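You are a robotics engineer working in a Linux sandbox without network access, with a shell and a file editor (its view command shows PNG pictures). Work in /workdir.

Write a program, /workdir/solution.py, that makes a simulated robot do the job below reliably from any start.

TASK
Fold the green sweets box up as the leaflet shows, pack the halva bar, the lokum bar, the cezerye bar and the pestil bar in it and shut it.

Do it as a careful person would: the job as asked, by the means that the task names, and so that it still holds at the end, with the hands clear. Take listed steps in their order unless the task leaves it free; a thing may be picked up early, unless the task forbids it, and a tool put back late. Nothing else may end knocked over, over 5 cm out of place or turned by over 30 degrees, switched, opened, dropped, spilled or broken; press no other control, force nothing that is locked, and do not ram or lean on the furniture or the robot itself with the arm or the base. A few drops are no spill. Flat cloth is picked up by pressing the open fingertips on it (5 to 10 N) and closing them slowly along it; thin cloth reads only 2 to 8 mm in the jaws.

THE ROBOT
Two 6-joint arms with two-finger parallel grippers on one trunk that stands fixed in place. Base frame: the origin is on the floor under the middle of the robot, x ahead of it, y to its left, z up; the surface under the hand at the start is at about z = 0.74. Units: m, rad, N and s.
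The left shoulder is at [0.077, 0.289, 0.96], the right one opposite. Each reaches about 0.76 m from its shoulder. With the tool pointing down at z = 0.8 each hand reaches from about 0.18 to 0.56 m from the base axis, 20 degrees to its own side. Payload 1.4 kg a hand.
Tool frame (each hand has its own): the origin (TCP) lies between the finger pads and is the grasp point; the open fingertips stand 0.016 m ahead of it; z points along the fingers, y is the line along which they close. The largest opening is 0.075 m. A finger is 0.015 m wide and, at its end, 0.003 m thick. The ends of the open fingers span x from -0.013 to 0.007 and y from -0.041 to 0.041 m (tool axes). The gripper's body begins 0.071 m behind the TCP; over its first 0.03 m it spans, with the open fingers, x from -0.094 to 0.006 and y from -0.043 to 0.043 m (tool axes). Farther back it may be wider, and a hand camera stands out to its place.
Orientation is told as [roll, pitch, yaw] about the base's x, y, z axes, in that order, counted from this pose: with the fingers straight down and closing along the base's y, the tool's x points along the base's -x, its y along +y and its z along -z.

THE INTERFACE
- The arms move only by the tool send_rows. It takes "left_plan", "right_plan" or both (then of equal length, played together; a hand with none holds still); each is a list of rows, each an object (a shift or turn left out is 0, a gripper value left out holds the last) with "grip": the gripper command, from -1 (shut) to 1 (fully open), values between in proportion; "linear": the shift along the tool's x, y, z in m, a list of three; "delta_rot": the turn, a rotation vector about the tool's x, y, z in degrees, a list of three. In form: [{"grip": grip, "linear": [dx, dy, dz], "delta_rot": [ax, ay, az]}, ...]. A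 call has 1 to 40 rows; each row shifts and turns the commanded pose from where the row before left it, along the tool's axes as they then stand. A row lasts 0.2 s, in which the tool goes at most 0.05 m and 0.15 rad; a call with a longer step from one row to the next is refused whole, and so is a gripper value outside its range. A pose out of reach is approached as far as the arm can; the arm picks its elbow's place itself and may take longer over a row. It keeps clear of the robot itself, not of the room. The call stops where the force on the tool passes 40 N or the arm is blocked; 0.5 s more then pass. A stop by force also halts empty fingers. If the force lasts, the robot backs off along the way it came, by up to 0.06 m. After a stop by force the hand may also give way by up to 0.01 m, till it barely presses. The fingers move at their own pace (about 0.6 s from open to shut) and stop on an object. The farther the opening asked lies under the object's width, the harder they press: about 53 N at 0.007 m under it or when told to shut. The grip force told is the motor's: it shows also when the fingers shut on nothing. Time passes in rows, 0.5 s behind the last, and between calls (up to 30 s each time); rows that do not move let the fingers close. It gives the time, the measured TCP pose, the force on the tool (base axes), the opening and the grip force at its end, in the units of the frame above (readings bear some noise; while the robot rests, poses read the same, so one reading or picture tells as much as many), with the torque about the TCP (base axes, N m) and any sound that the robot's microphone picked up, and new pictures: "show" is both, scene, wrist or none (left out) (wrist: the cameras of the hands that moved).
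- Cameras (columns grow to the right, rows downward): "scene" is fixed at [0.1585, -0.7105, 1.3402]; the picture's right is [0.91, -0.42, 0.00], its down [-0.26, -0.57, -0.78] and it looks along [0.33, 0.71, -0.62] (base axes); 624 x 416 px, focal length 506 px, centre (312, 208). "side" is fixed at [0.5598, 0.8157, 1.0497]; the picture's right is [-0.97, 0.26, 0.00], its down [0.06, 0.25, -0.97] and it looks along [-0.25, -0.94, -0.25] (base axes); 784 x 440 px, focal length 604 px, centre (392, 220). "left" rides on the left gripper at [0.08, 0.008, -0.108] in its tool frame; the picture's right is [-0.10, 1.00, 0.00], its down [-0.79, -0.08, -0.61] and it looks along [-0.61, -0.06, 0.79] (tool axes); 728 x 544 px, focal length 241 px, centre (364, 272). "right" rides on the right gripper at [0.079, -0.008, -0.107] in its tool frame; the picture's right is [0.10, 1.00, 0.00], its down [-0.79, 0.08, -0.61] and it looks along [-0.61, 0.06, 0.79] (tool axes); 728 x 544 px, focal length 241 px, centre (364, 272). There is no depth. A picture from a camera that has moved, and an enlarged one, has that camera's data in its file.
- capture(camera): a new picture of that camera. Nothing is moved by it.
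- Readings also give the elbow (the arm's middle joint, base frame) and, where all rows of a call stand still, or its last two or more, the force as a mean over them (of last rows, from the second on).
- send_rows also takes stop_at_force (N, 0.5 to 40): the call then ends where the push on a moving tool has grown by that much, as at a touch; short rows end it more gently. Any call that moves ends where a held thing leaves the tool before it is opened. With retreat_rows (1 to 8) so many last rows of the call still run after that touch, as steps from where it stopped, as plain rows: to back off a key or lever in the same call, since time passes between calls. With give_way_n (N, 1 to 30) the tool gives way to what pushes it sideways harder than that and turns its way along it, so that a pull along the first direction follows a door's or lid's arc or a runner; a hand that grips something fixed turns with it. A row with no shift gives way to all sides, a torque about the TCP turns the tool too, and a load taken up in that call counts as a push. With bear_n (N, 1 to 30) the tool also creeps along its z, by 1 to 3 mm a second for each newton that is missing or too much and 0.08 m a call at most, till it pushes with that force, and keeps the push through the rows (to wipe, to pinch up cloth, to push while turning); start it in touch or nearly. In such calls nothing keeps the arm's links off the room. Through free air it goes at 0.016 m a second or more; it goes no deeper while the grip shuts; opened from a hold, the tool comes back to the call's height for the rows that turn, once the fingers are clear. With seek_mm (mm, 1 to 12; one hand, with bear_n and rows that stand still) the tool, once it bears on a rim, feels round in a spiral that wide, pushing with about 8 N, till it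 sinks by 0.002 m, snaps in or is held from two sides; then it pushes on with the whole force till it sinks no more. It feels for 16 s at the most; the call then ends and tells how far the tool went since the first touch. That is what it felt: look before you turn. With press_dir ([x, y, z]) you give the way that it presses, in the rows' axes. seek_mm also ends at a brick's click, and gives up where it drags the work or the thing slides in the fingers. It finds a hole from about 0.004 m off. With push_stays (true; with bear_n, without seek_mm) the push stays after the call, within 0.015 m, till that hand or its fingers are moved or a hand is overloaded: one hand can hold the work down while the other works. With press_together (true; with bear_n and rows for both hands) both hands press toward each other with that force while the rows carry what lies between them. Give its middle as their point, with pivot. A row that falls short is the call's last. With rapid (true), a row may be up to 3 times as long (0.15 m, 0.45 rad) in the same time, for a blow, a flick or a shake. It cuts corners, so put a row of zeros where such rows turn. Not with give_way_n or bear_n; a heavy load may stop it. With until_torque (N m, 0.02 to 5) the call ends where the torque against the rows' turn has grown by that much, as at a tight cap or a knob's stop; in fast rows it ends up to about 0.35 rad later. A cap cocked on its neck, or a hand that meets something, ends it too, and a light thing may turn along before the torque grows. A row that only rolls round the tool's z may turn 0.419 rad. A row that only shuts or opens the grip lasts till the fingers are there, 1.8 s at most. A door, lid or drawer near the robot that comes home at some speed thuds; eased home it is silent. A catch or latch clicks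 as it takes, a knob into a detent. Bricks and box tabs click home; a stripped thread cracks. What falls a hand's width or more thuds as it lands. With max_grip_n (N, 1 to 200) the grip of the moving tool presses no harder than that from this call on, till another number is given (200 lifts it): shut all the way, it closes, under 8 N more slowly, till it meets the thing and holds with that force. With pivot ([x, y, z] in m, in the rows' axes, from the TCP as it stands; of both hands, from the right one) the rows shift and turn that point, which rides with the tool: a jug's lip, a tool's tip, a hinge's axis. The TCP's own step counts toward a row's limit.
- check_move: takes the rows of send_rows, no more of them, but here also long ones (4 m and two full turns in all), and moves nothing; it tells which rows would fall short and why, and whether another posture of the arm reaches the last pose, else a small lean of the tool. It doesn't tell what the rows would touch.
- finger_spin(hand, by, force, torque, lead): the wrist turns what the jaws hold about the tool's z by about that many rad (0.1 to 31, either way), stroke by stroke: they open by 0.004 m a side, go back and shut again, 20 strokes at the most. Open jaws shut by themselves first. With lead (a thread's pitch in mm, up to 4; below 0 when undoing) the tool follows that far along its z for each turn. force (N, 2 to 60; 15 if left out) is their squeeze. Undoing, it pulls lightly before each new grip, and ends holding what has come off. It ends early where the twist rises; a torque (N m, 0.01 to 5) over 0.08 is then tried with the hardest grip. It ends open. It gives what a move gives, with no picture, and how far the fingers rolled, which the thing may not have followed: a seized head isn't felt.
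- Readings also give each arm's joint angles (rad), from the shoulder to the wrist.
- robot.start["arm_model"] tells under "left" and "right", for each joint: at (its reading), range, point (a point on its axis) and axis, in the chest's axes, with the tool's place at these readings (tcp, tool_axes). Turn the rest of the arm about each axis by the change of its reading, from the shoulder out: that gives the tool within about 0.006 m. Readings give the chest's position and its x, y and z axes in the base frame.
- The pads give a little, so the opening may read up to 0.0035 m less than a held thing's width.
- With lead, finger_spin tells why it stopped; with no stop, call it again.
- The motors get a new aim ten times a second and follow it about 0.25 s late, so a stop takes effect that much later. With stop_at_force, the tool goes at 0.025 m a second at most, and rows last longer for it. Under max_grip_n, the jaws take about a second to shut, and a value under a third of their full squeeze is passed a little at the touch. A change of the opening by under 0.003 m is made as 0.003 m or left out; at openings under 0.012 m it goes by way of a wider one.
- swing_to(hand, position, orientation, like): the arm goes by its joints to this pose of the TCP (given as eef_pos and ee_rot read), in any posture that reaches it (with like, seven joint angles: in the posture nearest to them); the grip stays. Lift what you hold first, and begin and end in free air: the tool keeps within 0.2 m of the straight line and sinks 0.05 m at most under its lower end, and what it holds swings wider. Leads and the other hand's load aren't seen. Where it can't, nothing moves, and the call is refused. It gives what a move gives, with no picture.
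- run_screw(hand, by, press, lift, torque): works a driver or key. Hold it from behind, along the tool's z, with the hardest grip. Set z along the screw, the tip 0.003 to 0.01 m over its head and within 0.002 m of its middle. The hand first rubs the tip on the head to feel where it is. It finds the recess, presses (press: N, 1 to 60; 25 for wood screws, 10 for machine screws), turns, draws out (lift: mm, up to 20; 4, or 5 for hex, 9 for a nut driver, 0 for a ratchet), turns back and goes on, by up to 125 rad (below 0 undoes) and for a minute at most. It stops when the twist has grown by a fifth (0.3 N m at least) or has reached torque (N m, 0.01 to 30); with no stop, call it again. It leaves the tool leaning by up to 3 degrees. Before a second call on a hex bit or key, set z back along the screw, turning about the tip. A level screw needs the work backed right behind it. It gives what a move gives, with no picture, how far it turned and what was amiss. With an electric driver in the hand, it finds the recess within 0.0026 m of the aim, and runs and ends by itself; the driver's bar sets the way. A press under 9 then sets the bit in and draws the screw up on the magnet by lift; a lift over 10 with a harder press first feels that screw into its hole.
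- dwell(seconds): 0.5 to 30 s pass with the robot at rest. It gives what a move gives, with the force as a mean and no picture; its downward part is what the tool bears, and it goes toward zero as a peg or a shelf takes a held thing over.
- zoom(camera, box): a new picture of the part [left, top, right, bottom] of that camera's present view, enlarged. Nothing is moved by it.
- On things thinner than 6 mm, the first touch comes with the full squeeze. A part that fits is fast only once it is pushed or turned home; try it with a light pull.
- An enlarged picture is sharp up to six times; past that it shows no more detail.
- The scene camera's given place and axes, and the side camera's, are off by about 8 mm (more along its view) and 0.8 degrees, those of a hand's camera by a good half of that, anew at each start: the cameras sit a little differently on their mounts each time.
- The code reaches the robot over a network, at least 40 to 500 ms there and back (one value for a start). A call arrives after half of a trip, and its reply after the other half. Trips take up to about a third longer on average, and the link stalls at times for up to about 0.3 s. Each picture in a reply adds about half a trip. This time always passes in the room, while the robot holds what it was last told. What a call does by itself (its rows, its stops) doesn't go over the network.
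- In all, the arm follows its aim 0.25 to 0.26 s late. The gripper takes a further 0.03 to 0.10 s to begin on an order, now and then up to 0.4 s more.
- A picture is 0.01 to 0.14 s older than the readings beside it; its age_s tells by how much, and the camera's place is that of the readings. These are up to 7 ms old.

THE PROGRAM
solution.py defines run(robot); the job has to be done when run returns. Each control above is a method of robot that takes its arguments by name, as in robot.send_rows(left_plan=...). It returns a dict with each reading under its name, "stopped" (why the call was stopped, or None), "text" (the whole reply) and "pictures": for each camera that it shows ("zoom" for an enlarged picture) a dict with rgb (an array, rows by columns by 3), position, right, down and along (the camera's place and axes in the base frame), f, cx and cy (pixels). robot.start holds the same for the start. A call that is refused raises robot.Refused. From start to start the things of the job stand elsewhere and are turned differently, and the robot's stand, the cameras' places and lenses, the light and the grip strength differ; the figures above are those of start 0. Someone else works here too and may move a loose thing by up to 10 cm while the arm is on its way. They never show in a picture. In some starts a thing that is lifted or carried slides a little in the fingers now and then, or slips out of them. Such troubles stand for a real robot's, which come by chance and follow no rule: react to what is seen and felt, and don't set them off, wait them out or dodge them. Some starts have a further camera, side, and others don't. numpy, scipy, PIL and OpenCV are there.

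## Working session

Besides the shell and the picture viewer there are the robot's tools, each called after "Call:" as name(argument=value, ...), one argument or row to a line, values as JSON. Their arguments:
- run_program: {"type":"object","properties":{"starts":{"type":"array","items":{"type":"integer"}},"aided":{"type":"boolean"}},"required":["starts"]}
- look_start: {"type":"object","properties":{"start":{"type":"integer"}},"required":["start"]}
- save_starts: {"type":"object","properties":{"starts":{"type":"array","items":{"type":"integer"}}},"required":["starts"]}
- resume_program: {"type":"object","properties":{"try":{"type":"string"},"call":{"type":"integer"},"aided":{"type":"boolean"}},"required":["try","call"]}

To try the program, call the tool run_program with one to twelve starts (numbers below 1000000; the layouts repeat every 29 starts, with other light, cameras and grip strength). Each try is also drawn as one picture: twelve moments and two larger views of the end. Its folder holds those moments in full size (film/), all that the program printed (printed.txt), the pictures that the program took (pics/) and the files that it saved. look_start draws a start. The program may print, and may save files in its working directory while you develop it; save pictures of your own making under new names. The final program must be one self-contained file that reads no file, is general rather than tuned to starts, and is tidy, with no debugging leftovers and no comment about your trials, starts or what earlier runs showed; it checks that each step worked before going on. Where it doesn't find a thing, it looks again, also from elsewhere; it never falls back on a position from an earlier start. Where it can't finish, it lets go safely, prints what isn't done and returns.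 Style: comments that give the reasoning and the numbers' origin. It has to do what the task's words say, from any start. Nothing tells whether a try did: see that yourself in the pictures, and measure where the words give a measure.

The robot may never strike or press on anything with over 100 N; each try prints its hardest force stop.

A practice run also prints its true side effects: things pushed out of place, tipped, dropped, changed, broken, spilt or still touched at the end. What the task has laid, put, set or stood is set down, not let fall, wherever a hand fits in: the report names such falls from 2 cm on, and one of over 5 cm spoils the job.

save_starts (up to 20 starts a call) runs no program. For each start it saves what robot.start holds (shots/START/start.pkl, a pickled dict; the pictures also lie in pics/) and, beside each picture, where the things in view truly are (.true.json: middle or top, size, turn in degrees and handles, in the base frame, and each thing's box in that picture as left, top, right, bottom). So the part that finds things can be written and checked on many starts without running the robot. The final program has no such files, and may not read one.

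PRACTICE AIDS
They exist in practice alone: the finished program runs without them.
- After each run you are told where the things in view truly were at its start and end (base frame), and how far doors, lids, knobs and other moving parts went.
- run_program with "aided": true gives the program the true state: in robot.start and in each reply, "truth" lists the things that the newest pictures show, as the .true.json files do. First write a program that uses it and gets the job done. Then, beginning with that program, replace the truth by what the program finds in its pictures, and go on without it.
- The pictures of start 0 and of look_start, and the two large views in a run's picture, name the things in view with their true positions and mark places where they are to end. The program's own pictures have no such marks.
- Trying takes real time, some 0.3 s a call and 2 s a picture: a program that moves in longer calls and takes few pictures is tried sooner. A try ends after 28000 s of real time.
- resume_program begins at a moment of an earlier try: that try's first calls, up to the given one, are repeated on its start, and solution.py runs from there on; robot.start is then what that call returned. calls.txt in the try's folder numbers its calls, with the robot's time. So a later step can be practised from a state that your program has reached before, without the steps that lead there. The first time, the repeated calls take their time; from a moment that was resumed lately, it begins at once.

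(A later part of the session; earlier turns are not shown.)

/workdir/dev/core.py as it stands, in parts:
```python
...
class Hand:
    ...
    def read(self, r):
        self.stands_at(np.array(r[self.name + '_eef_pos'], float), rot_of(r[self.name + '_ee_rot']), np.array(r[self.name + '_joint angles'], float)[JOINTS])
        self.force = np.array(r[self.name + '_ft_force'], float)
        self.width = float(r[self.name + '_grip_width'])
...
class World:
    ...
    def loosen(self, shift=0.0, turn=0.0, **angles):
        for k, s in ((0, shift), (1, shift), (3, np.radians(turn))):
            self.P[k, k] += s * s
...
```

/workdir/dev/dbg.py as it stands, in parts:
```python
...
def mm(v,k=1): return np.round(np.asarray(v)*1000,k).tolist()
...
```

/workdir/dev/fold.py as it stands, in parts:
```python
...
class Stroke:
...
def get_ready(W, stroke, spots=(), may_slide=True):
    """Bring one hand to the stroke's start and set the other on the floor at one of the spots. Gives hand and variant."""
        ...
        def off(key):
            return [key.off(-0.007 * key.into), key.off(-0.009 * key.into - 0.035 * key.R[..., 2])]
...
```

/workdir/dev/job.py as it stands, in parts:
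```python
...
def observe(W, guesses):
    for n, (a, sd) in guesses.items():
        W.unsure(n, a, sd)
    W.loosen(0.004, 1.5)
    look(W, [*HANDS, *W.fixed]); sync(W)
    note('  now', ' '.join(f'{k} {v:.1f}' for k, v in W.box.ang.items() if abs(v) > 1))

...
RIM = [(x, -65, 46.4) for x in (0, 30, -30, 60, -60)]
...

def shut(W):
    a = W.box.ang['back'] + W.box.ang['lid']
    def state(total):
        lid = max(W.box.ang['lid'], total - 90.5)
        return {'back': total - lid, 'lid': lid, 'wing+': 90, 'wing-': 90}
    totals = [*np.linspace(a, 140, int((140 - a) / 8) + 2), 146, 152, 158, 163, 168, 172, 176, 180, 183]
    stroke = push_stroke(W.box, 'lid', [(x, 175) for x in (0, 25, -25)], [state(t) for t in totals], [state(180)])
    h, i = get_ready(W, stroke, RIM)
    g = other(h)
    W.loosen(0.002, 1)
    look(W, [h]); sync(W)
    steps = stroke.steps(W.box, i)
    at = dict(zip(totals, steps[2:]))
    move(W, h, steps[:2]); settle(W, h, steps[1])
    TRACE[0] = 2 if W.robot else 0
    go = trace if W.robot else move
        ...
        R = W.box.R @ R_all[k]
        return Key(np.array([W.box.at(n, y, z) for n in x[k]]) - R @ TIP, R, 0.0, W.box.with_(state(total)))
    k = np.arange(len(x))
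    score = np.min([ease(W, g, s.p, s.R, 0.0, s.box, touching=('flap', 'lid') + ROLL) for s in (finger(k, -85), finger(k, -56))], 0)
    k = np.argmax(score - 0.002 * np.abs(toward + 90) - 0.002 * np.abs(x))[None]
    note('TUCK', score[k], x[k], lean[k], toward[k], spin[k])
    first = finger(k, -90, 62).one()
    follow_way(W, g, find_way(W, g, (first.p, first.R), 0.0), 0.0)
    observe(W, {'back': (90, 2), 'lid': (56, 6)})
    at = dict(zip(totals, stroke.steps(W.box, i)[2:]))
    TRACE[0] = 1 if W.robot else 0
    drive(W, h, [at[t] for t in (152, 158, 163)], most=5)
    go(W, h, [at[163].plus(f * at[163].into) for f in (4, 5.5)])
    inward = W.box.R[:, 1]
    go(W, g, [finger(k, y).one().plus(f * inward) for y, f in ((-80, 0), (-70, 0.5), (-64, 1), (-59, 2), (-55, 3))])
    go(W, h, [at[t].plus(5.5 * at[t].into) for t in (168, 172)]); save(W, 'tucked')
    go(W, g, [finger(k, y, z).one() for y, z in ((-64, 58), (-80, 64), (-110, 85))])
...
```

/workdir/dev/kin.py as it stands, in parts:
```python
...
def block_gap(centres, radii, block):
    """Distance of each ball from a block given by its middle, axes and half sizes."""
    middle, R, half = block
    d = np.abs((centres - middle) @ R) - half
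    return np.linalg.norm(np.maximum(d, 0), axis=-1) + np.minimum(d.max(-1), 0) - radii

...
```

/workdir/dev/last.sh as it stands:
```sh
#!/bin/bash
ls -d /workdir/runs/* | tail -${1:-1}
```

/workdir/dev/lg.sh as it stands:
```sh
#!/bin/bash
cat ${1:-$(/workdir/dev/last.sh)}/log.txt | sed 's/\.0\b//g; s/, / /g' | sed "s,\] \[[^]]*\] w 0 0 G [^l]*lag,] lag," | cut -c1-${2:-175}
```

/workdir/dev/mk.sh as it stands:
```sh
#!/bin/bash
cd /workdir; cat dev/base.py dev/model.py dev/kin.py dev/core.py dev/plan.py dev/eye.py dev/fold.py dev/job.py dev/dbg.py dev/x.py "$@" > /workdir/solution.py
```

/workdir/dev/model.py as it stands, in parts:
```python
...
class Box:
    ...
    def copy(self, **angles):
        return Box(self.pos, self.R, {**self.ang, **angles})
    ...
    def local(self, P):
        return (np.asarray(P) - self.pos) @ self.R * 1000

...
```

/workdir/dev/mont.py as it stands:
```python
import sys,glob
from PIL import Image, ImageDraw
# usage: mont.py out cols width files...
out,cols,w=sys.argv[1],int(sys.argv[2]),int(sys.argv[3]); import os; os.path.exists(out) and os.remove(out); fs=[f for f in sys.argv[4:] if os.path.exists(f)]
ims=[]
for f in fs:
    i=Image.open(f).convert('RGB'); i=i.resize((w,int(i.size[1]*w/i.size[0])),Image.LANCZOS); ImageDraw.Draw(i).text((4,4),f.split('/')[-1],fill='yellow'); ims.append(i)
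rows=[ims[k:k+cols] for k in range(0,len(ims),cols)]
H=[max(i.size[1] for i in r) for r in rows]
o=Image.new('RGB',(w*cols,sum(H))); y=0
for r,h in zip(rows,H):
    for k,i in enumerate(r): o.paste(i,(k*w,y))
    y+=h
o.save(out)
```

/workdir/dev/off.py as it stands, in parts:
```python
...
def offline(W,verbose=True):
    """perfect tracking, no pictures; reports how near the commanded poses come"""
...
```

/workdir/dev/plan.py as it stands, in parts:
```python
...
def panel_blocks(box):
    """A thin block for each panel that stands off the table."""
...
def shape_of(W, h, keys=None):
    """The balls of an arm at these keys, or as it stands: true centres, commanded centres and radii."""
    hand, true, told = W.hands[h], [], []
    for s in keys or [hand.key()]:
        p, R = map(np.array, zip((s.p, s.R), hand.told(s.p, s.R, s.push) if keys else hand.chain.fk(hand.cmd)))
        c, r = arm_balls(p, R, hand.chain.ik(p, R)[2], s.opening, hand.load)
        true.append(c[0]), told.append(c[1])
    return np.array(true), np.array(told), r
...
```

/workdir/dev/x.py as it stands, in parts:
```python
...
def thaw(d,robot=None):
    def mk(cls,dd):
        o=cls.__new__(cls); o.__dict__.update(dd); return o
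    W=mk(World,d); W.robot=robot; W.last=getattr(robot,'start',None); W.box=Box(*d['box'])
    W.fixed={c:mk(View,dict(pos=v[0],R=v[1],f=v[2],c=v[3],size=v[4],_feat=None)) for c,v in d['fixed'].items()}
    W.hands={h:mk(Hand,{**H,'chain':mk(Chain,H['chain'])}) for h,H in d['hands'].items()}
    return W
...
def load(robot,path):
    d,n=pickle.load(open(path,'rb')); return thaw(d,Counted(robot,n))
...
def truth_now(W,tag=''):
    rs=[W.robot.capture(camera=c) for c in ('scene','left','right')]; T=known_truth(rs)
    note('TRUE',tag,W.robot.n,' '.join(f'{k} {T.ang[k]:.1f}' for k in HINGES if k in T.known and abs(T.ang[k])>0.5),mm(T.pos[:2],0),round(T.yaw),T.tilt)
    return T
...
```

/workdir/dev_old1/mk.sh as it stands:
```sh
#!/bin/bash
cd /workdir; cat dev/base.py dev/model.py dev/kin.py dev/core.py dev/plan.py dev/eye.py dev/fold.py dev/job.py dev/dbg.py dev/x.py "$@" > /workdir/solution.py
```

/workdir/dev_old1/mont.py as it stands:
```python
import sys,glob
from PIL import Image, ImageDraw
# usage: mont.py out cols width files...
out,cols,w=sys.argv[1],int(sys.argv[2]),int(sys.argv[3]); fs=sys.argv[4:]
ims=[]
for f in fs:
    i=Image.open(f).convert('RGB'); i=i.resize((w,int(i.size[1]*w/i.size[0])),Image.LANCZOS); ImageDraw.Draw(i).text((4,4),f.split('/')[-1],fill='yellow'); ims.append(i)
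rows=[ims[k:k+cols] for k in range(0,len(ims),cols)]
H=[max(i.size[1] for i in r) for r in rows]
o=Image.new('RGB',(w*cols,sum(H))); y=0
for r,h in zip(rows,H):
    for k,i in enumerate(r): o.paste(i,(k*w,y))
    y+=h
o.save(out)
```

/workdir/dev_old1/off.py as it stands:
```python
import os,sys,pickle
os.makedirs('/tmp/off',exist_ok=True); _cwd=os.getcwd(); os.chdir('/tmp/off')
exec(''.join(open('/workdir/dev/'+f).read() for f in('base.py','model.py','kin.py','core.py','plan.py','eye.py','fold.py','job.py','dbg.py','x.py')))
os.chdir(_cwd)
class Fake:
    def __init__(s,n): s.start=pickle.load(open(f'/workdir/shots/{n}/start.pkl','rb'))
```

```bash
cd /workdir; dev/lg.sh | grep -v '^look' | cut -c1-150
```

```text
  now front 90.2 top 85.8 inner 94.4 flap 76.9 side+ 89.7 fear+ 89.9 bear+ 80.9 side- 88.3 fear- 89.5 bear- 75.2
TRUE  817 inner 93.7 flap 78.1 side+ 89.1 bear+ 80.6 side- 89.4 bear- 75.5 [354 -67] -19 0
BEND flap 76.9 160
READY left 2053 1.04
  now front 90.2 top 85.9 inner 94.4 flap 93.5 side+ 89.7 fear+ 90 bear+ 80.9 side- 88.3 fear- 89.5 bear- 75.4
TRUE  850 inner 93.7 flap 92.6 side+ 89.1 bear+ 80.6 side- 89.4 bear- 75.5 [354 -67] -19 0
SAVE flap call 850 t 947.9
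SCOOP wing+
READY left 29 0.66
BAIL 44.4
  now front 90.1 top 85.9 inner 94.4 flap 91.7 side+ 89.8 fear+ 90.2 bear+ 81 side- 88.4 fear- 89.4 bear- 75.3
SCOOP wing+
SLIDE 0.52 [-0.002 -0.005 10.053]
READY right 63 1.21
READY left 7 1.11
  now front 90.1 top 85.9 inner 94.4 flap 91.5 side+ 89.8 fear+ 90.4 bear+ 81 wing+ 2.6 side- 88.7 fear- 89.2 bear- 75.4
SCOOP wing+
READY left 7 1.11
  now front 90.1 top 85.9 inner 94.4 flap 91.5 side+ 89.7 fear+ 90.5 bear+ 81 wing+ 14.8 side- 88.8 fear- 89.1 bear- 75.4
BEND wing+ 14.8 118
READY left 1069 0.69
 s 2 [185 2] w0 lag [-0 0 -0] P [-4 -0 0]  [-4 -2] 0
 s 5 [185 12] w0 lag [-1 0 -3] P [-4 0 -0] wing+ 34 [-4 -2] 0
 s 8 [185 15] w0 lag [-4 -0 -3] P [-5 -0 -1] wing+ 41 [-4 -2] 0
 s 11 [185 15] w0 lag [-3 -0 -1] P [-8 -0 -3] wing+ 41 [-4 -2] 0
 s 14 [184 25] w0 lag [15 1 -2] P [-6 -0 -5] wing+ 101 [-4 -2] 0
 s 17 [185 18] w0 lag [-2 -0 9] P [-1 -1 -3] wing+ 102 [-4 -2] 0
 s 20 [184 27] w0 lag [-4 1 0] P [-3 -0 -0] wing+ 106 [-4 -2] 0
 s 23 [185 26] w0 lag [3 -0 1] P [-4 -0 -0] wing+ 124 [-4 -2] 0
 s 26 [183 22] w0 lag [9 2 -4] P [-3 -0 0] wing+ 77 [-4 -2] 0
  now front 90.1 top 85.8 inner 94.6 flap 91.5 side+ 89.8 fear+ 90.6 bear+ 81 wing+ 66.7 side- 88.8 fear- 89 bear- 75.4
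TRUE  994 flap 92.6 side+ 89 bear+ 80.5 wing+ 68.3 side- 89.6 bear- 75.5 [355 -75] -9 0
SAVE wing+ call 994 t 1099.7
SCOOP wing-
READY left 10 1.08
  now front 90.1 top 85.8 inner 94.5 flap 91.5 side+ 89.8 fear+ 90.6 bear+ 81 wing+ 66.7 side- 88.8 fear- 89 bear- 75.4 wing- 10.2
SCOOP wing-
READY left 10 1.08
  now front 90 top 85.8 inner 94.4 flap 91.5 side+ 89.8 fear+ 90.6 bear+ 81 wing+ 66.7 side- 88.8 fear- 89 bear- 75.4 wing- 20.3
BEND wing- 20.3 118
READY left 1880 0.75
 s 29 [188 35] w0 lag [1 1 0] P [0 0 0]  [-4 -1] 0
 s 32 [185 5] w0 lag [-0 0 0] P [4 0 -0] wing- 24 [-4 -1] 0
 s 35 [185 15] w0 lag [1 0 -0] P [4 0 -0] wing- 44 [-4 -1] 0
 s 38 [185 16] w0 lag [3 -0 -1] P [5 0 -1] wing- 44 [-3 -1] 0
 s 41 [186 19] w0 lag [4 -1 -1] P [5 -0 -1] wing- 51 [-1 -0] 0
 s 44 [186 27] w0 lag [-2 -1 -4] P [4 -1 -2] wing- 75 [2 -1] 0
 s 47 [185 28] w0 lag [-2 -0 -0] P [3 -1 -3] wing- 101 [2 -1] 0
 s 50 [184 27] w0 lag [-0 1 -0] P [2 -1 -3] wing- 106 [2 -1] 0
 s 53 [186 22] w0 lag [-10 -1 -3] P [3 -0 0] wing- 61 [2 -1] 0
  now front 90 top 85.8 inner 94.4 flap 91.4 side+ 89.8 fear+ 90.6 bear+ 81 wing+ 66.6 side- 88.9 fear- 88.9 bear- 75.4 wing- 57.6
TRUE  1097 inner 93.7 flap 92.6 side+ 89 bear+ 80.5 wing+ 68.2 side- 89.6 bear- 75.5 wing- 58.4 [359 -76] -9 0
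SAVE wing- call 1097 t 1197.5
SLIDE 0.55 [-0.013  0.012 -3.099]
READY right 63 1.21
 s 56 [-0 73] [-0 73] w34 lag [1 -0 0] P [0 0 0]  [-3 -2] 0
 s 59 [-0 24] [-0 24] w2 lag [-0 0 -0] P [0 0 0]  [-3 -2] 0
 s 62 [0 24] [0 24] w2 lag [-0 -0 -0] P [0 0 0]  [-3 -2] 0
 s 65 [6 28] [6 28] w2 lag [1 1 -0] P [0 0 0]  [-10 1] 1
 s 68 [14 22] [16 22] w35 lag [1 -0 1] P [0 0 0]  [-16 6] 0
READY left 189 0.59
 s 71 [178 63] [178 63] w46 lag [0 -0 3] P [0 0 0]  [-3 -2] 0
 s 74 [181 22] [181 21] w12 lag [4 -1 -2] P [0 0 0] wing- 66 [-3 -2] 0
 s 77 [180 22] [180 22] w3 lag [-0 -0 -2] P [0 0 0] wing- 90 [-3 -2] 0
 s 80 [171 47] [171 47] w3 lag [1 -1 2] P [0 0 0] back 10 lid 5 wing- 90 [-3 -2] 0
 s 83 [153 69] [153 68] w3 lag [4 -0 6] P [0 0 0] back 18 lid 10 wing- 90 [-5 -5] 0
 s 86 [132 92] [132 92] w3 lag [4 -2 2] P [0 0 0] top 84 back 27 lid 17 bear- 80 wing- 88 [-5 -6] 2
 s 89 [104 109] [104 109] w3 lag [3 -2 -2] P [0 0 0] top 83 back 50 lid 8 bear+ 86 bear- 86 wing- 89 [-5 -5] 1
 s 92 [120 98] [120 98] w3 lag [5 0 2] P [0 0 0] top 83 back 39 lid 11 bear+ 84 bear- 84 wing- 90 [-5 -5] 0
 s 95 [153 73] [153 73] w3 lag [0 2 -0] P [0 0 0] top 83 back 23 lid 6 bear- 81 wing- 90 [-3 -3] 0
 s 98 [141 113] [141 114] w46 lag [-7 3 -2] P [0 0 0] top 83 back 22 bear- 81 [-3 -3] 0
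  now front 90.1 top 83.4 inner 94.7 back 21.6 lid 5.5 flap 91.3 side+ 89.6 fear+ 90.9 bear+ 81 wing+ 66.7 side- 89 fear- 88.8 bear- 81 wing- 57.7
TRUE  1220 front 89.4 top 83.4 inner 95.6 back 21.6 flap 92.6 side+ 88.7 fear+ 89.7 bear+ 81.1 bear- 81 wing- 58.4 [347 -67] -12 0
SAVE lifted call 1220 t 1315.7
READY left 667 -0.25
  now front 90.1 top 83.3 inner 94.7 back 49.1 lid 18.6 flap 91.4 side+ 89.7 fear+ 90.9 bear+ 81 wing+ 66.8 side- 89 fear- 90.9 bear- 80.9 wing- 57.6
TRUE  1266 front 90.6 top 83.4 inner 95.6 lid 18.6 flap 92.5 side+ 88.9 wing+ 66.8 side- 88.9 fear- 90.9 wing- 58.3 [348 -66] -12 0
SAVE raised call 1266 t 1382.3
SLIDE 0.12 [ 0.023 -0.016  2.115]
READY right 79 1.15
READY left 2358 0.34
 s 99 [126 92] w0 lag [-1 0 0] P [0 0 0]  [-2 -1] 0
 s 101 [99 104] w0 lag [-1 1 -2] P [-0 0 0] back 64 lid 20 [-2 -1] 0
 s 103 [72 108] w0 lag [1 1 -1] P [-1 -0 -0] back 76 lid 23 bear- 89 [-2 -1] 0
 s 105 [48 105] w0 lag [1 -1 1] P [-0 0 -0] back 88 lid 26 bear- 89 [-2 -1] 0
 s 107 [43 103] w0 lag [-0 -4 -1] P [-0 -1 -0] back 90 lid 27 bear- 90 [-0 1] 0
 s 109 [42 103] w0 lag [0 -3 -1] P [-0 -3 -1] back 90 lid 26 bear- 90 wing- 55 [-0 1] 0
 s 111 [35 102] w0 lag [-4 -4 -4] P [-1 -4 -2] back 91 lid 31 bear- 90 wing- 48 [3 -1] 0
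 s 113 [34 101] w0 lag [-4 -2 -3] P [-3 -5 -3] back 91 lid 32 bear- 90 wing- 46 [3 -1] 0
 s 115 [30 98] w0 lag [-3 -6 -6] P [-4 -6 -5] back 91 lid 35 bear- 90 wing- 41 [4 -1] 0
 s 117 [25 95] w0 lag [-4 -10 -13] P [-4 -6 -5] back 91 lid 39 bear- 90 wing- 33 [5 -2] 0
TUCK [1.15808346] [0] [30] [-90] [285]
  now front 90 top 83.8 inner 94.7 back 90.1 lid 42.9 flap 112.9 side+ 89.7 fear+ 90.8 bear+ 90 wing+ 66.5 side- 88.9 fear- 90.7 bear- 90 wing- 46.1
 s 118 [12 77] w0 lag [-1 -1 0] P [0 0 0] back 59 lid 22 flap 94 bear+ 87 bear- 87 [-11 -87] 0
 s 119 [8 72] w0 lag [-1 3 -2] P [-0 -0 0] back 53 lid 22 flap 93 bear+ 86 bear- 87 [-12 -99] 0
 s 120 [6 66] w0 lag [0 2 0] P [-0 -0 -0] back 53 lid 22 flap 93 bear+ 86 bear- 87 [-11 -101] 0
 s 121 [9 52] w0 lag [1 -2 14] P [-0 -1 -4] back 50 lid 22 flap 93 bear+ 86 bear- 86 [-12 -102] 0
 s 122 [10 46] w0 lag [1 -4 21] P [-0 -2 -5] back 49 lid 22 flap 93 bear+ 86 bear- 86 [-12 -102] 0
 s 123 [-79 62] w0 lag [-2 -1 -3] P [0 0 0] back 49 lid 22 flap 93 bear+ 86 bear- 86 [-12 -102] 0
 s 124 [-67 60] w0 lag [-1 -4 -3] P [0 0 0] back 49 lid 22 flap 93 bear+ 86 bear- 86 [-12 -102] 0
 s 125 [-58 63] w0 lag [-1 -6 -5] P [0 1 0] back 49 lid 22 flap 93 bear+ 86 bear- 86 [-12 -102] 0
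 s 126 [-48 64] w0 lag [-3 -11 -6] P [0 2 0] back 49 lid 22 flap 93 bear+ 86 bear- 86 [-12 -102] 0
 s 127 [-39 68] w0 lag [-6 -16 -10] P [0 3 0] back 49 lid 22 flap 93 bear+ 86 bear- 86 [-12 -102] 0
 s 128 [12 37] w0 lag [2 -7 24] P [-0 -1 -5] back 49 lid 22 flap 93 bear+ 86 bear- 86 [-12 -102] 0
 s 129 [13 32] w0 lag [3 -9 25] P [-0 -1 -5] back 49 lid 22 flap 93 bear+ 86 bear- 86 [-12 -102] 0
SAVE tucked call 1367 t 1524.1
 s 130 [-55 65] w0 lag [0 -7 -7] P [0 0 0] back 49 lid 22 flap 93 bear+ 86 bear- 86 [-12 -102] 0
 s 131 [-76 68] w0 lag [-1 -4 -4] P [0 0 0] back 49 lid 22 flap 93 bear+ 86 bear- 86 [-12 -102] 0
 s 132 [-110 85] w0 lag [1 0 0] P [0 0 0] back 49 lid 22 flap 93 bear+ 86 bear- 86 [-12 -102] 0
 s 133 [2 52] w0 lag [-0 1 -0] P [0 0 0] back 51 lid 22 flap 93 bear+ 86 bear- 87 [-11 -104] 0
 s 134 [3 49] w0 lag [-1 -1 -0] P [-0 0 -0] back 50 lid 22 flap 93 bear+ 86 bear- 86 [-11 -104] 0
 s 135 [2 46] w0 lag [-3 0 -1] P [-0 0 -0] back 50 lid 22 flap 93 bear+ 86 bear- 86 [-11 -104] 0
SAVE down call 1381 t 1534.1
 s 136 [16 8] w0 lag [14 -14 39] P [-0 -2 -8] back 49 lid 22 flap 93 bear+ 86 bear- 86 [-11 -104] 0
 s 137 [20 2] w0 lag [14 -18 43] P [-0 -3 -14] back 49 lid 22 flap 93 bear+ 86 bear- 86 [-11 -104] 0
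 s 138 [21 0] w0 lag [15 -18 45] P [-0 -4 -20] back 49 lid 22 flap 93 bear+ 86 bear- 86 [-11 -104] 0
 s 139 [22 -1] w0 lag [15 -19 46] P [-0 -5 -26] back 49 lid 22 flap 93 bear+ 86 bear- 86 [-11 -104] 0
 s 140 [20 2] w0 lag [14 -17 42] P [0 -2 -12] back 49 lid 22 flap 93 bear+ 86 bear- 86 [-11 -104] 0
 s 141 [17 4] w0 lag [16 -14 41] P [0 -1 -6] back 49 lid 22 flap 93 bear+ 86 bear- 86 [-11 -104] 0
 s 142 [11 11] w0 lag [19 -8 34] P [0 -0 -1] back 49 lid 22 flap 93 bear+ 86 bear- 86 [-11 -104] 0
 s 143 [-1 51] w0 lag [4 3 2] P [0 0 0] back 52 lid 22 flap 93 bear+ 86 bear- 87 [-11 -106] 0
 s 144 [2 57] w0 lag [1 -0 3] P [0 0 0] back 51 lid 22 flap 93 bear+ 86 bear- 87 [-11 -106] 0
 s 145 [2 73] w0 lag [1 0 0] P [0 0 0] back 51 lid 22 flap 93 bear+ 86 bear- 87 [-12 -108] 0
 s 146 [3 98] w0 lag [1 -0 0] P [0 0 0] back 52 lid 22 flap 93 bear+ 86 bear- 87 [-14 -114] 0
 s 147 [3 138] w0 lag [1 0 -0] P [0 0 0] back 53 lid 22 flap 93 bear+ 86 bear- 87 [-17 -120] 1
TRUE  1411 front 89.4 top 83.1 inner 95.9 back 53.2 lid 21.9 flap 93 side+ 88.9 bear+ 86.3 wing+ 66.4 bear- 86.8 [329 -195] -11 0
```

```bash
cd /workdir/runs/079_start20; ls pics | tail -75 | grep -v json | tr '\n' ' '; grep -n 'look 13[0-4]' log.txt; python3 ../../dev/mont.py /tmp/m.png 3 520 s_107.png s_113.png s_117.png $(ls pics/*.png | grep -v zoom | tail -7 | head -4)
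```

```text
898_left.png 899_right.png 900_scene.png 901_side.png 902_scene.png 903_left.png 904_right.png 910_left.png 921_left.png 922_right.png 923_scene.png 924_side.png 927_right.png 939_left.png 940_right.png 941_scene.png 942_side.png 945_left.png 954_left.png 955_right.png 956_scene.png 957_side.png 959_left.png 968_left.png 969_right.png 970_scene.png 971_side.png 976_right.png 979_left.png 981_zoom.png 984_zoom.png 987_zoom.png 989_zoom.png 991_zoom.png 993_zoom.png 995_zoom.png 997_zoom.png 999_zoom.png 126:look 1340 left right scene side (90, 821) off [18.0, 40.0, 2.0] 6 lid 57/43 flap 91/113 bear+ 85/90 wing+ 90/66 bear- 86/90 wing- 90/46
```

View /tmp/m.png

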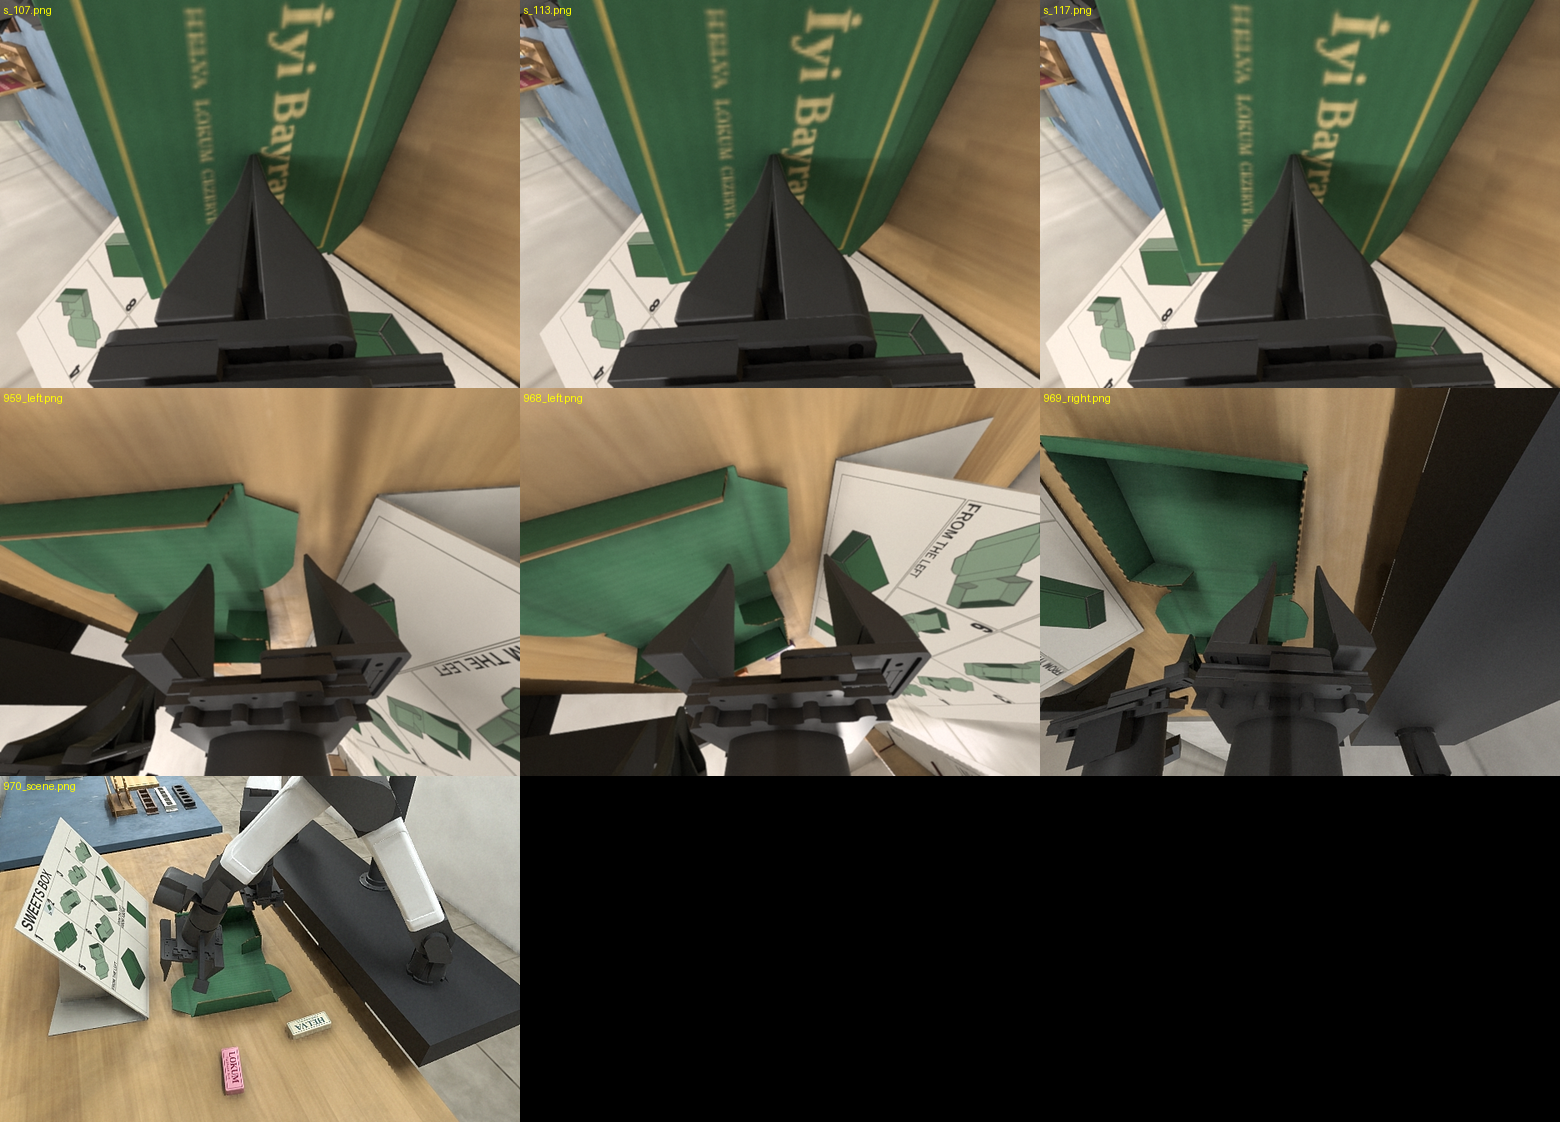

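```bash
cd /workdir/runs/079_start20; python3 ../../dev/mont.py /tmp/m.png 2 760 pics/134[0-3]_*.png; ls pics/134[0-3]_*.png; sed -n 108,128p log.txt | cut -c1-160
```

```text
pics/1340_right.png
pics/1341_scene.png
pics/1342_side.png
SLIDE 0.12 [ 0.023 -0.016  2.115]
READY right 79 1.15
look 1272 right (164, 210) off [3.0, 1.0, 2.0] -1 bear+ 81/86 bear- 81/86
look 1284 left right scene side (569, 955) off [3.0, -0.0, 2.0] 0 back 48/46
READY left 2358 0.34
look 1291 right (166, 204) off [3.0, 0.0, 2.0] 0 
look 1294 left (47, 51) off [2.0, 0.0, 2.0] 0 
 s 99 [126.0, 92.0] w0 lag [-1.0, 0.0, 0.0] P [0.0, 0.0, 0.0]  [-2.0, -1.0] 0
 s 101 [99.0, 104.0] w0 lag [-1.0, 1.0, -2.0] P [-0.0, 0.0, 0.0] back 64 lid 20 [-2.0, -1.0] 0
 s 103 [72.0, 108.0] w0 lag [1.0, 1.0, -1.0] P [-1.0, -0.0, -0.0] back 76 lid 23 bear- 89 [-2.0, -1.0] 0
 s 105 [48.0, 105.0] w0 lag [1.0, -1.0, 1.0] P [-0.0, 0.0, -0.0] back 88 lid 26 bear- 89 [-2.0, -1.0] 0
 s 107 [43.0, 103.0] w0 lag [-0.0, -4.0, -1.0] P [-0.0, -1.0, -0.0] back 90 lid 27 bear- 90 [-0.0, 1.0] 0
 s 109 [42.0, 103.0] w0 lag [0.0, -3.0, -1.0] P [-0.0, -3.0, -1.0] back 90 lid 26 bear- 90 wing- 55 [-0.0, 1.0] 0
 s 111 [35.0, 102.0] w0 lag [-4.0, -4.0, -4.0] P [-1.0, -4.0, -2.0] back 91 lid 31 bear- 90 wing- 48 [3.0, -1.0] 0
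 s 113 [34.0, 101.0] w0 lag [-4.0, -2.0, -3.0] P [-3.0, -5.0, -3.0] back 91 lid 32 bear- 90 wing- 46 [3.0, -1.0] 0
 s 115 [30.0, 98.0] w0 lag [-3.0, -6.0, -6.0] P [-4.0, -6.0, -5.0] back 91 lid 35 bear- 90 wing- 41 [4.0, -1.0] 0
 s 117 [25.0, 95.0] w0 lag [-4.0, -10.0, -13.0] P [-4.0, -6.0, -5.0] back 91 lid 39 bear- 90 wing- 33 [5.0, -2.0] 0
TUCK [1.15808346] [0] [30] [-90] [285]
look 1340 left right scene side (90, 821) off [18.0, 40.0, 2.0] 6 lid 57/43 flap 91/113 bear+ 85/90 wing+ 90/66 bear- 86/90 wing- 90/46
  now front 90.0 top 83.8 inner 94.7 back 90.1 lid 42.9 flap 112.9 side+ 89.7 fear+ 90.8 bear+ 90.0 wing+ 66.5 side- 88.9 fear- 90.7 bear- 90.0 wing- 46.1
 s 118 [12.0, 77.0] w0 lag [-1.0, -1.0, 0.0] P [0.0, 0.0, 0.0] back 59 lid 22 flap 94 bear+ 87 bear- 87 [-11.0, -87.0] 0
```

View /tmp/m.png

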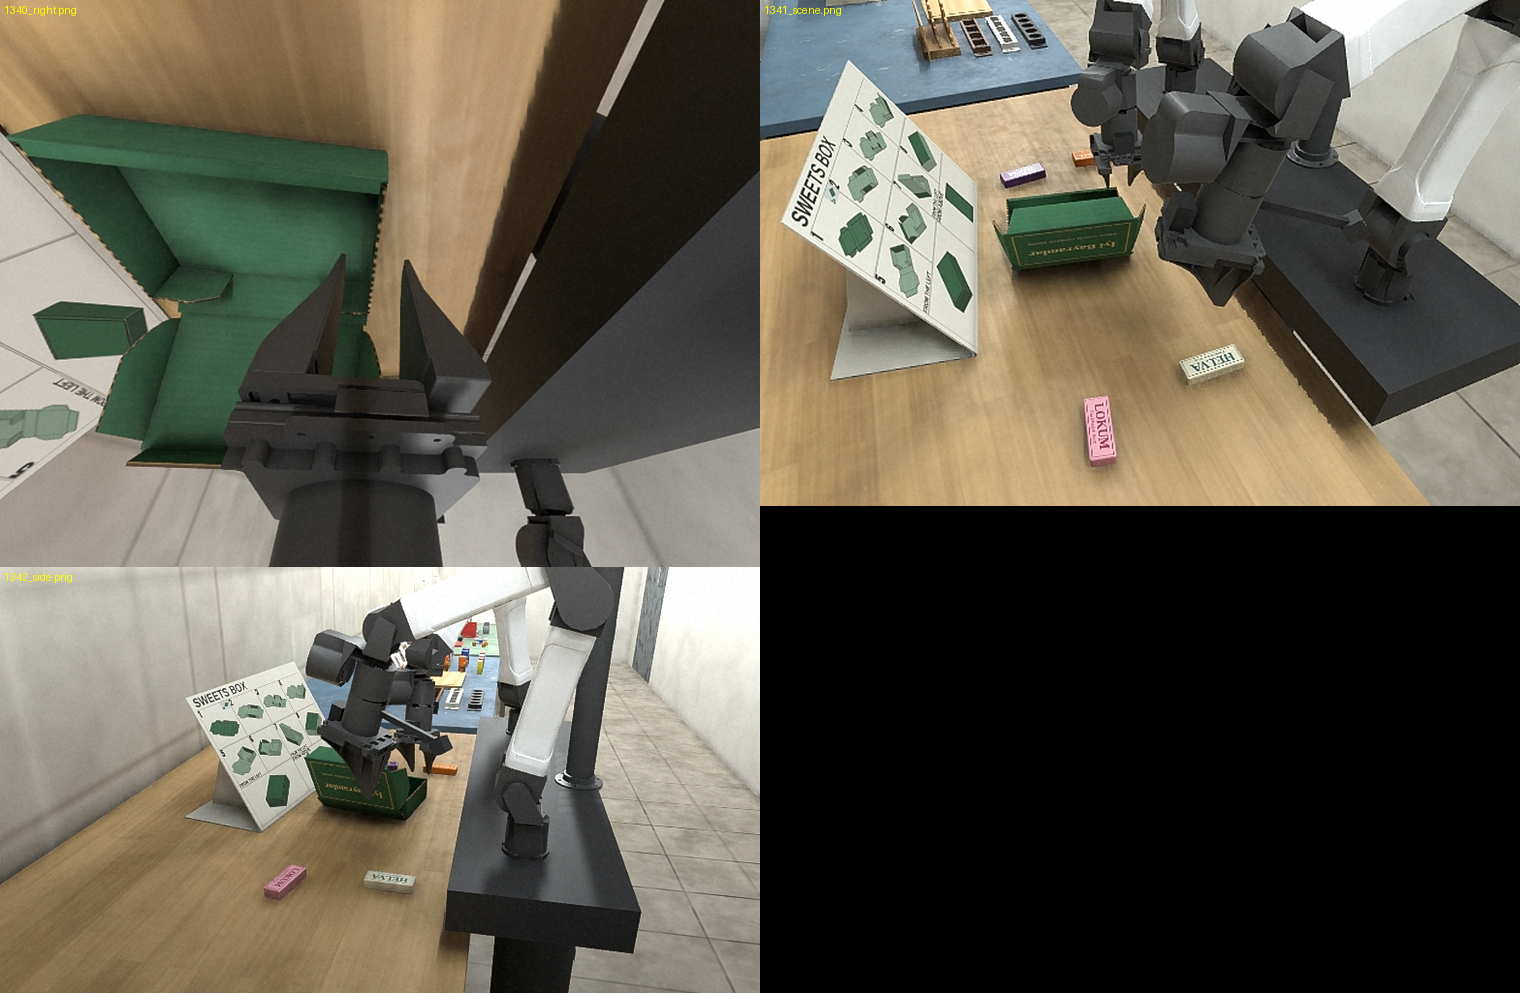

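```bash
cd /workdir/runs/079_start20; ls pics/*.png | grep -v zoom | sort -t/ -k2 -n | tail -9; python3 ../../dev/mont.py /tmp/m.png 2 760 $(ls pics/*.png | grep -v zoom | sort -t/ -k2 -n | tail -7 | head -4); tail -3 calls.txt | cut -c1-200; wc -l calls.txt
```

```text
pics/1346_right.png
pics/1349_left.png
pics/1395_left.png
pics/1396_right.png
pics/1397_scene.png
pics/1398_side.png
pics/1464_scene.png
pics/1465_left.png
pics/1466_right.png
1409 1551.8 s capture
1410 1551.9 s capture
1411 1552.0 s capture
1411 calls.txt
```

View /tmp/m.png

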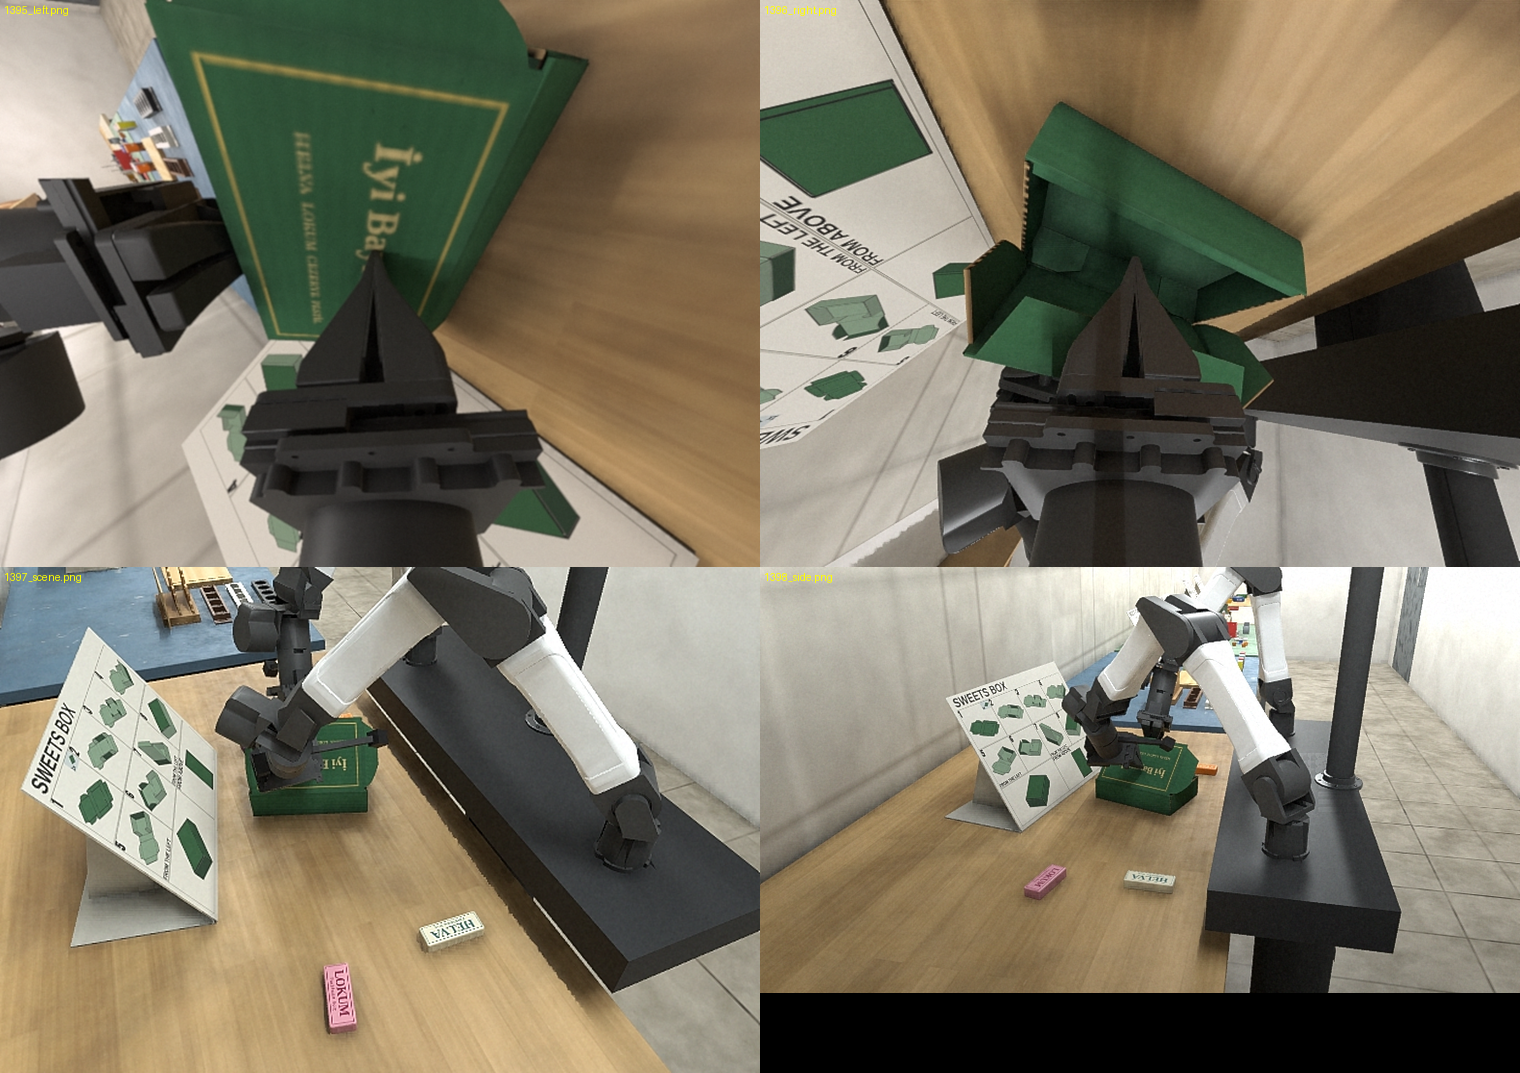

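```bash
cd /workdir; cat > /tmp/t2.py <<'E'
exec(open('/workdir/dev/off.py').read())
W=offline(thaw(pickle.load(open('/workdir/runs/079_start20/look_1294.pkl','rb'))[0]))
c,_,r=shape_of(W,'right')
for l,w in ((20,58),(26,58),(26,55),(31,48),(35,41),(39,33)):
    b=W.box.copy(back=90,lid=l); b.ang['wing-']=w
    g=block_gap(c[0],r,panel_blocks(b)['wing-']); print(l,w,mm(g.min()),g.argmin(),len(g),W.box.local(c[0][g.argmin()]).round())
E
python3 /tmp/t2.py
```

```text
20 58 -7.8 101 119 [-124.   -3.  125.]
26 58 -9.8 101 119 [-124.   -3.  125.]
26 55 -11.6 101 119 [-124.   -3.  125.]
31 48 -11.4 101 119 [-124.   -3.  125.]
35 41 -10.2 101 119 [-124.   -3.  125.]
39 33 -8.5 101 119 [-124.   -3.  125.]
```

```bash
cd /workdir; python3 - <<'E'
s=open('dev/job.py').read()
s=s.replace("""        return {'back': total - lid, 'lid': lid, 'wing+': 90, 'wing-': 90}
""","""        return {'back': total - lid, 'lid': lid, **{n: np.interp(lid, (50, 75), (first.ang[n], 88)) for n in ('wing+', 'wing-')}}
""").replace("""def shut(W):
    a = W.box.ang['back'] + W.box.ang['lid']
    def state(total):
        lid = max(W.box.ang['lid'], total - 90.5)""","""def shut(W):
    a, first = W.box.ang['back'] + W.box.ang['lid'], W.box
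    def state(total):
        lid = max(first.ang['lid'], total - 90.5)""").replace("h, i = get_ready(W, stroke, RIM)","h, i = get_ready(W, stroke, RIM, False)")
s=s.replace("observe(W, {'back': (90, 2), 'lid': (56, 6)})","W.loosen(0.01, 3); observe(W, {'back': (90, 2), 'lid': (56, 6)})")
open('dev/job.py','w').write(s)
E
cat > dev/e51.py <<'E'
def run2(robot):
    W=load(robot,'/workdir/runs/079_start20/state_raised.pkl') if not isinstance(robot,World) else robot
    BRIEF[0]='y'
    W.loosen(0.01,3)
    observe(W,{'back':(48,5),'lid':(19,5)}); truth_now(W)
    shut(W)
E
cat > /tmp/t.py <<'E'
exec(open('/workdir/dev/off.py').read())
exec(open('/workdir/dev/e51.py').read())
W=offline(thaw(pickle.load(open('/workdir/runs/079_start20/state_raised.pkl','rb'))[0]))
t=time.time(); run2(W); print(W.stat,time.time()-t)
E
python3 /tmp/t.py | cut -c1-150; dev/mk.sh dev/e51.py
```

```text
  now front 90.1 top 83.3 inner 94.7 back 48.0 lid 19.0 flap 91.4 side+ 89.7 fear+ 90.9 bear+ 81.0 wing+ 66.8 side- 89.0 fear- 90.9 bear- 80.9 wing- 5
READY left 2358 0.1
TUCK [1.16504495] [0] [30] [-90] [300]
  now front 90.1 top 83.3 inner 94.7 back 90.0 lid 56.0 flap 91.4 side+ 89.7 fear+ 90.9 bear+ 81.0 wing+ 71.4 side- 89.0 fear- 90.9 bear- 80.9 wing- 6
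Traceback (most recent call last):
  File "/tmp/t.py", line 4, in <module>
    t=time.time(); run2(W); print(W.stat,time.time()-t)
                   ~~~~^^^
  File "<string>", line 6, in run2
  File "<string>", line 1549, in shut
  File "<string>", line 1536, in finger
  File "<string>", line 1516, in state
AttributeError: 'Key' object has no attribute 'ang'
```

```bash
cd /workdir; sed -i 's/a, first = W.box.ang\[.back.\] + W.box.ang\[.lid.\], W.box/a, was = W.box.ang["back"] + W.box.ang["lid"], dict(W.box.ang)/; s/first.ang\[/was[/g' dev/job.py; python3 /tmp/t.py | cut -c1-150; dev/mk.sh dev/e51.py
```

```text
  now front 90.1 top 83.3 inner 94.7 back 48.0 lid 19.0 flap 91.4 side+ 89.7 fear+ 90.9 bear+ 81.0 wing+ 66.8 side- 89.0 fear- 90.9 bear- 80.9 wing- 5
READY left 2358 0.1
TUCK [1.16504495] [0] [30] [-90] [300]
  now front 90.1 top 83.3 inner 94.7 back 90.0 lid 56.0 flap 91.4 side+ 89.7 fear+ 90.9 bear+ 81.0 wing+ 71.4 side- 89.0 fear- 90.9 bear- 80.9 wing- 6
{'calls': 45, 'rows': 182, 'looks': 10, 'arm': np.float64(0.03844955523510318), 'trunk': np.float64(0.007184663534851438)} 15.928713321685791
```

Call:
resume_program(
  try="079_start20",
  call=1266,
  aided=true,
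)

```text
start 20: the program ran to its end; ended at 1487 s after 134 calls; force stops 0; side effects: gb box lid is still touched; picture: runs/080_start20/film.png
truly, at the start (base frame, m): green sweets box middle [0.354, -0.071, 0.741], turned 0.0 degrees; halva bar middle [0.273, 0.258, 0.749], turned -1.0 degrees; green sweets box inside top [0.354, -0.069, 0.743], turned 0.0 degrees; lokum bar middle [0.446, 0.293, 0.749], turned 77.0 degrees; cezerye bar middle [0.25, -0.302, 0.749], turned -4.0 degrees; pestil bar middle [0.401, -0.289, 0.749], turned -174.0 degrees; green sweets box inner wall middle [0.354, -0.212, 0.741], turned to 0.0 degrees (shut 90.0, open 0.0); green sweets box wall top middle [0.354, -0.186, 0.741], turned to -0.0 degrees (shut 90.0, open 0.0); green sweets box front wall middle [0.354, -0.16, 0.741], turned to -0.0 degrees (shut 90.0, open 0.0); green sweets box left front ear middle [0.235, -0.163, 0.741], turned to -0.0 degrees (shut 90.0, open 0.0); green sweets box left lid wing middle [0.245, 0.105, 0.741], turned to 0.0 degrees (shut 90.0, open 0.0); green sweets box left back ear middle [0.235, 0.018, 0.741], turned to 0.0 degrees (shut 90.0, open 0.0); green sweets box lid middle [0.354, 0.102, 0.741], turned to -0.0 degrees (shut 90.0, open 0.0); green sweets box back wall middle [0.354, 0.018, 0.741], turned to -0.0 degrees (shut 90.0, open 0.0); green sweets box right front ear middle [0.473, -0.163, 0.741], turned to -0.0 degrees (shut 90.0, open 0.0); green sweets box left side middle [0.235, -0.071, 0.741], turned to 0.0 degrees (shut 90.0, open 0.0)
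truly, at the end (base frame, m): green sweets box middle [0.337, -0.117, 0.741], turned -10.0 degrees; halva bar middle [0.273, 0.258, 0.749], turned -1.0 degrees; green sweets box inside top [0.337, -0.115, 0.743], turned -10.0 degrees; lokum bar middle [0.446, 0.293, 0.749], turned 77.0 degrees; cezerye bar middle [0.25, -0.302, 0.749], turned -4.0 degrees; pestil bar middle [0.401, -0.289, 0.749], turned -174.0 degrees; green sweets box lid flap middle [0.341, -0.091, 0.884], turned to 92.7 degrees (shut 90.0, open 0.0); green sweets box wall top middle [0.325, -0.18, 0.787], turned to 83.3 degrees (shut 90.0, open 0.0); green sweets box lid middle [0.348, -0.051, 0.836], turned to 56.8 degrees (shut 90.0, open 0.0); green sweets box inner wall middle [0.326, -0.176, 0.765], turned to 95.7 degrees (shut 90.0, open 0.0); green sweets box front wall middle [0.325, -0.183, 0.764], turned to 89.4 degrees (shut 90.0, open 0.0); green sweets box right lid wing middle [0.455, -0.072, 0.838], turned to 0.8 degrees (shut 90.0, open 0.0); green sweets box left lid wing middle [0.241, -0.033, 0.838], turned to -1.9 degrees (shut 90.0, open 0.0); green sweets box back wall middle [0.35, -0.039, 0.76], turned to 56.6 degrees (shut 90.0, open 0.0); green sweets box left side middle [0.241, -0.1, 0.764], turned to 89.0 degrees (shut 90.0, open 0.0); green sweets box right side middle [0.432, -0.134, 0.764], turned to 89.0 degrees (shut 90.0, open 0.0)
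truly, parts that move: green sweets box inner wall turns from 90 (shut) to 0 (open) degrees: 0 at the start, 0 to 95.7 on the way, 95.7 at the end; green sweets box wall top turns from 90 (shut) to 0 (open) degrees: -0 at the start, -0 to 85.4 on the way, 83.3 at the end; green sweets box front wall turns from 90 (shut) to 0 (open) degrees: -0 at the start, -0 to 90.6 on the way, 89.4 at the end; green sweets box left front ear turns from 90 (shut) to 0 (open) degrees: -0 at the start, -0 to 90.9 on the way, 89.6 at the end; green sweets box left lid wing turns from 90 (shut) to 0 (open) degrees: 0 at the start, -1.9 to 105.8 on the way, -1.9 at the end; green sweets box left back ear turns from 90 (shut) to 0 (open) degrees: 0 at the start, 0 to 94.2 on the way, 86.9 at the end; green sweets box lid turns from 90 (shut) to 0 (open) degrees: -0 at the start, -0.1 to 89.5 on the way, 56.8 at the end; green sweets box back wall turns from 90 (shut) to 0 (open) degrees: -0 at the start, -0.4 to 90.8 on the way, 56.6 at the end
```

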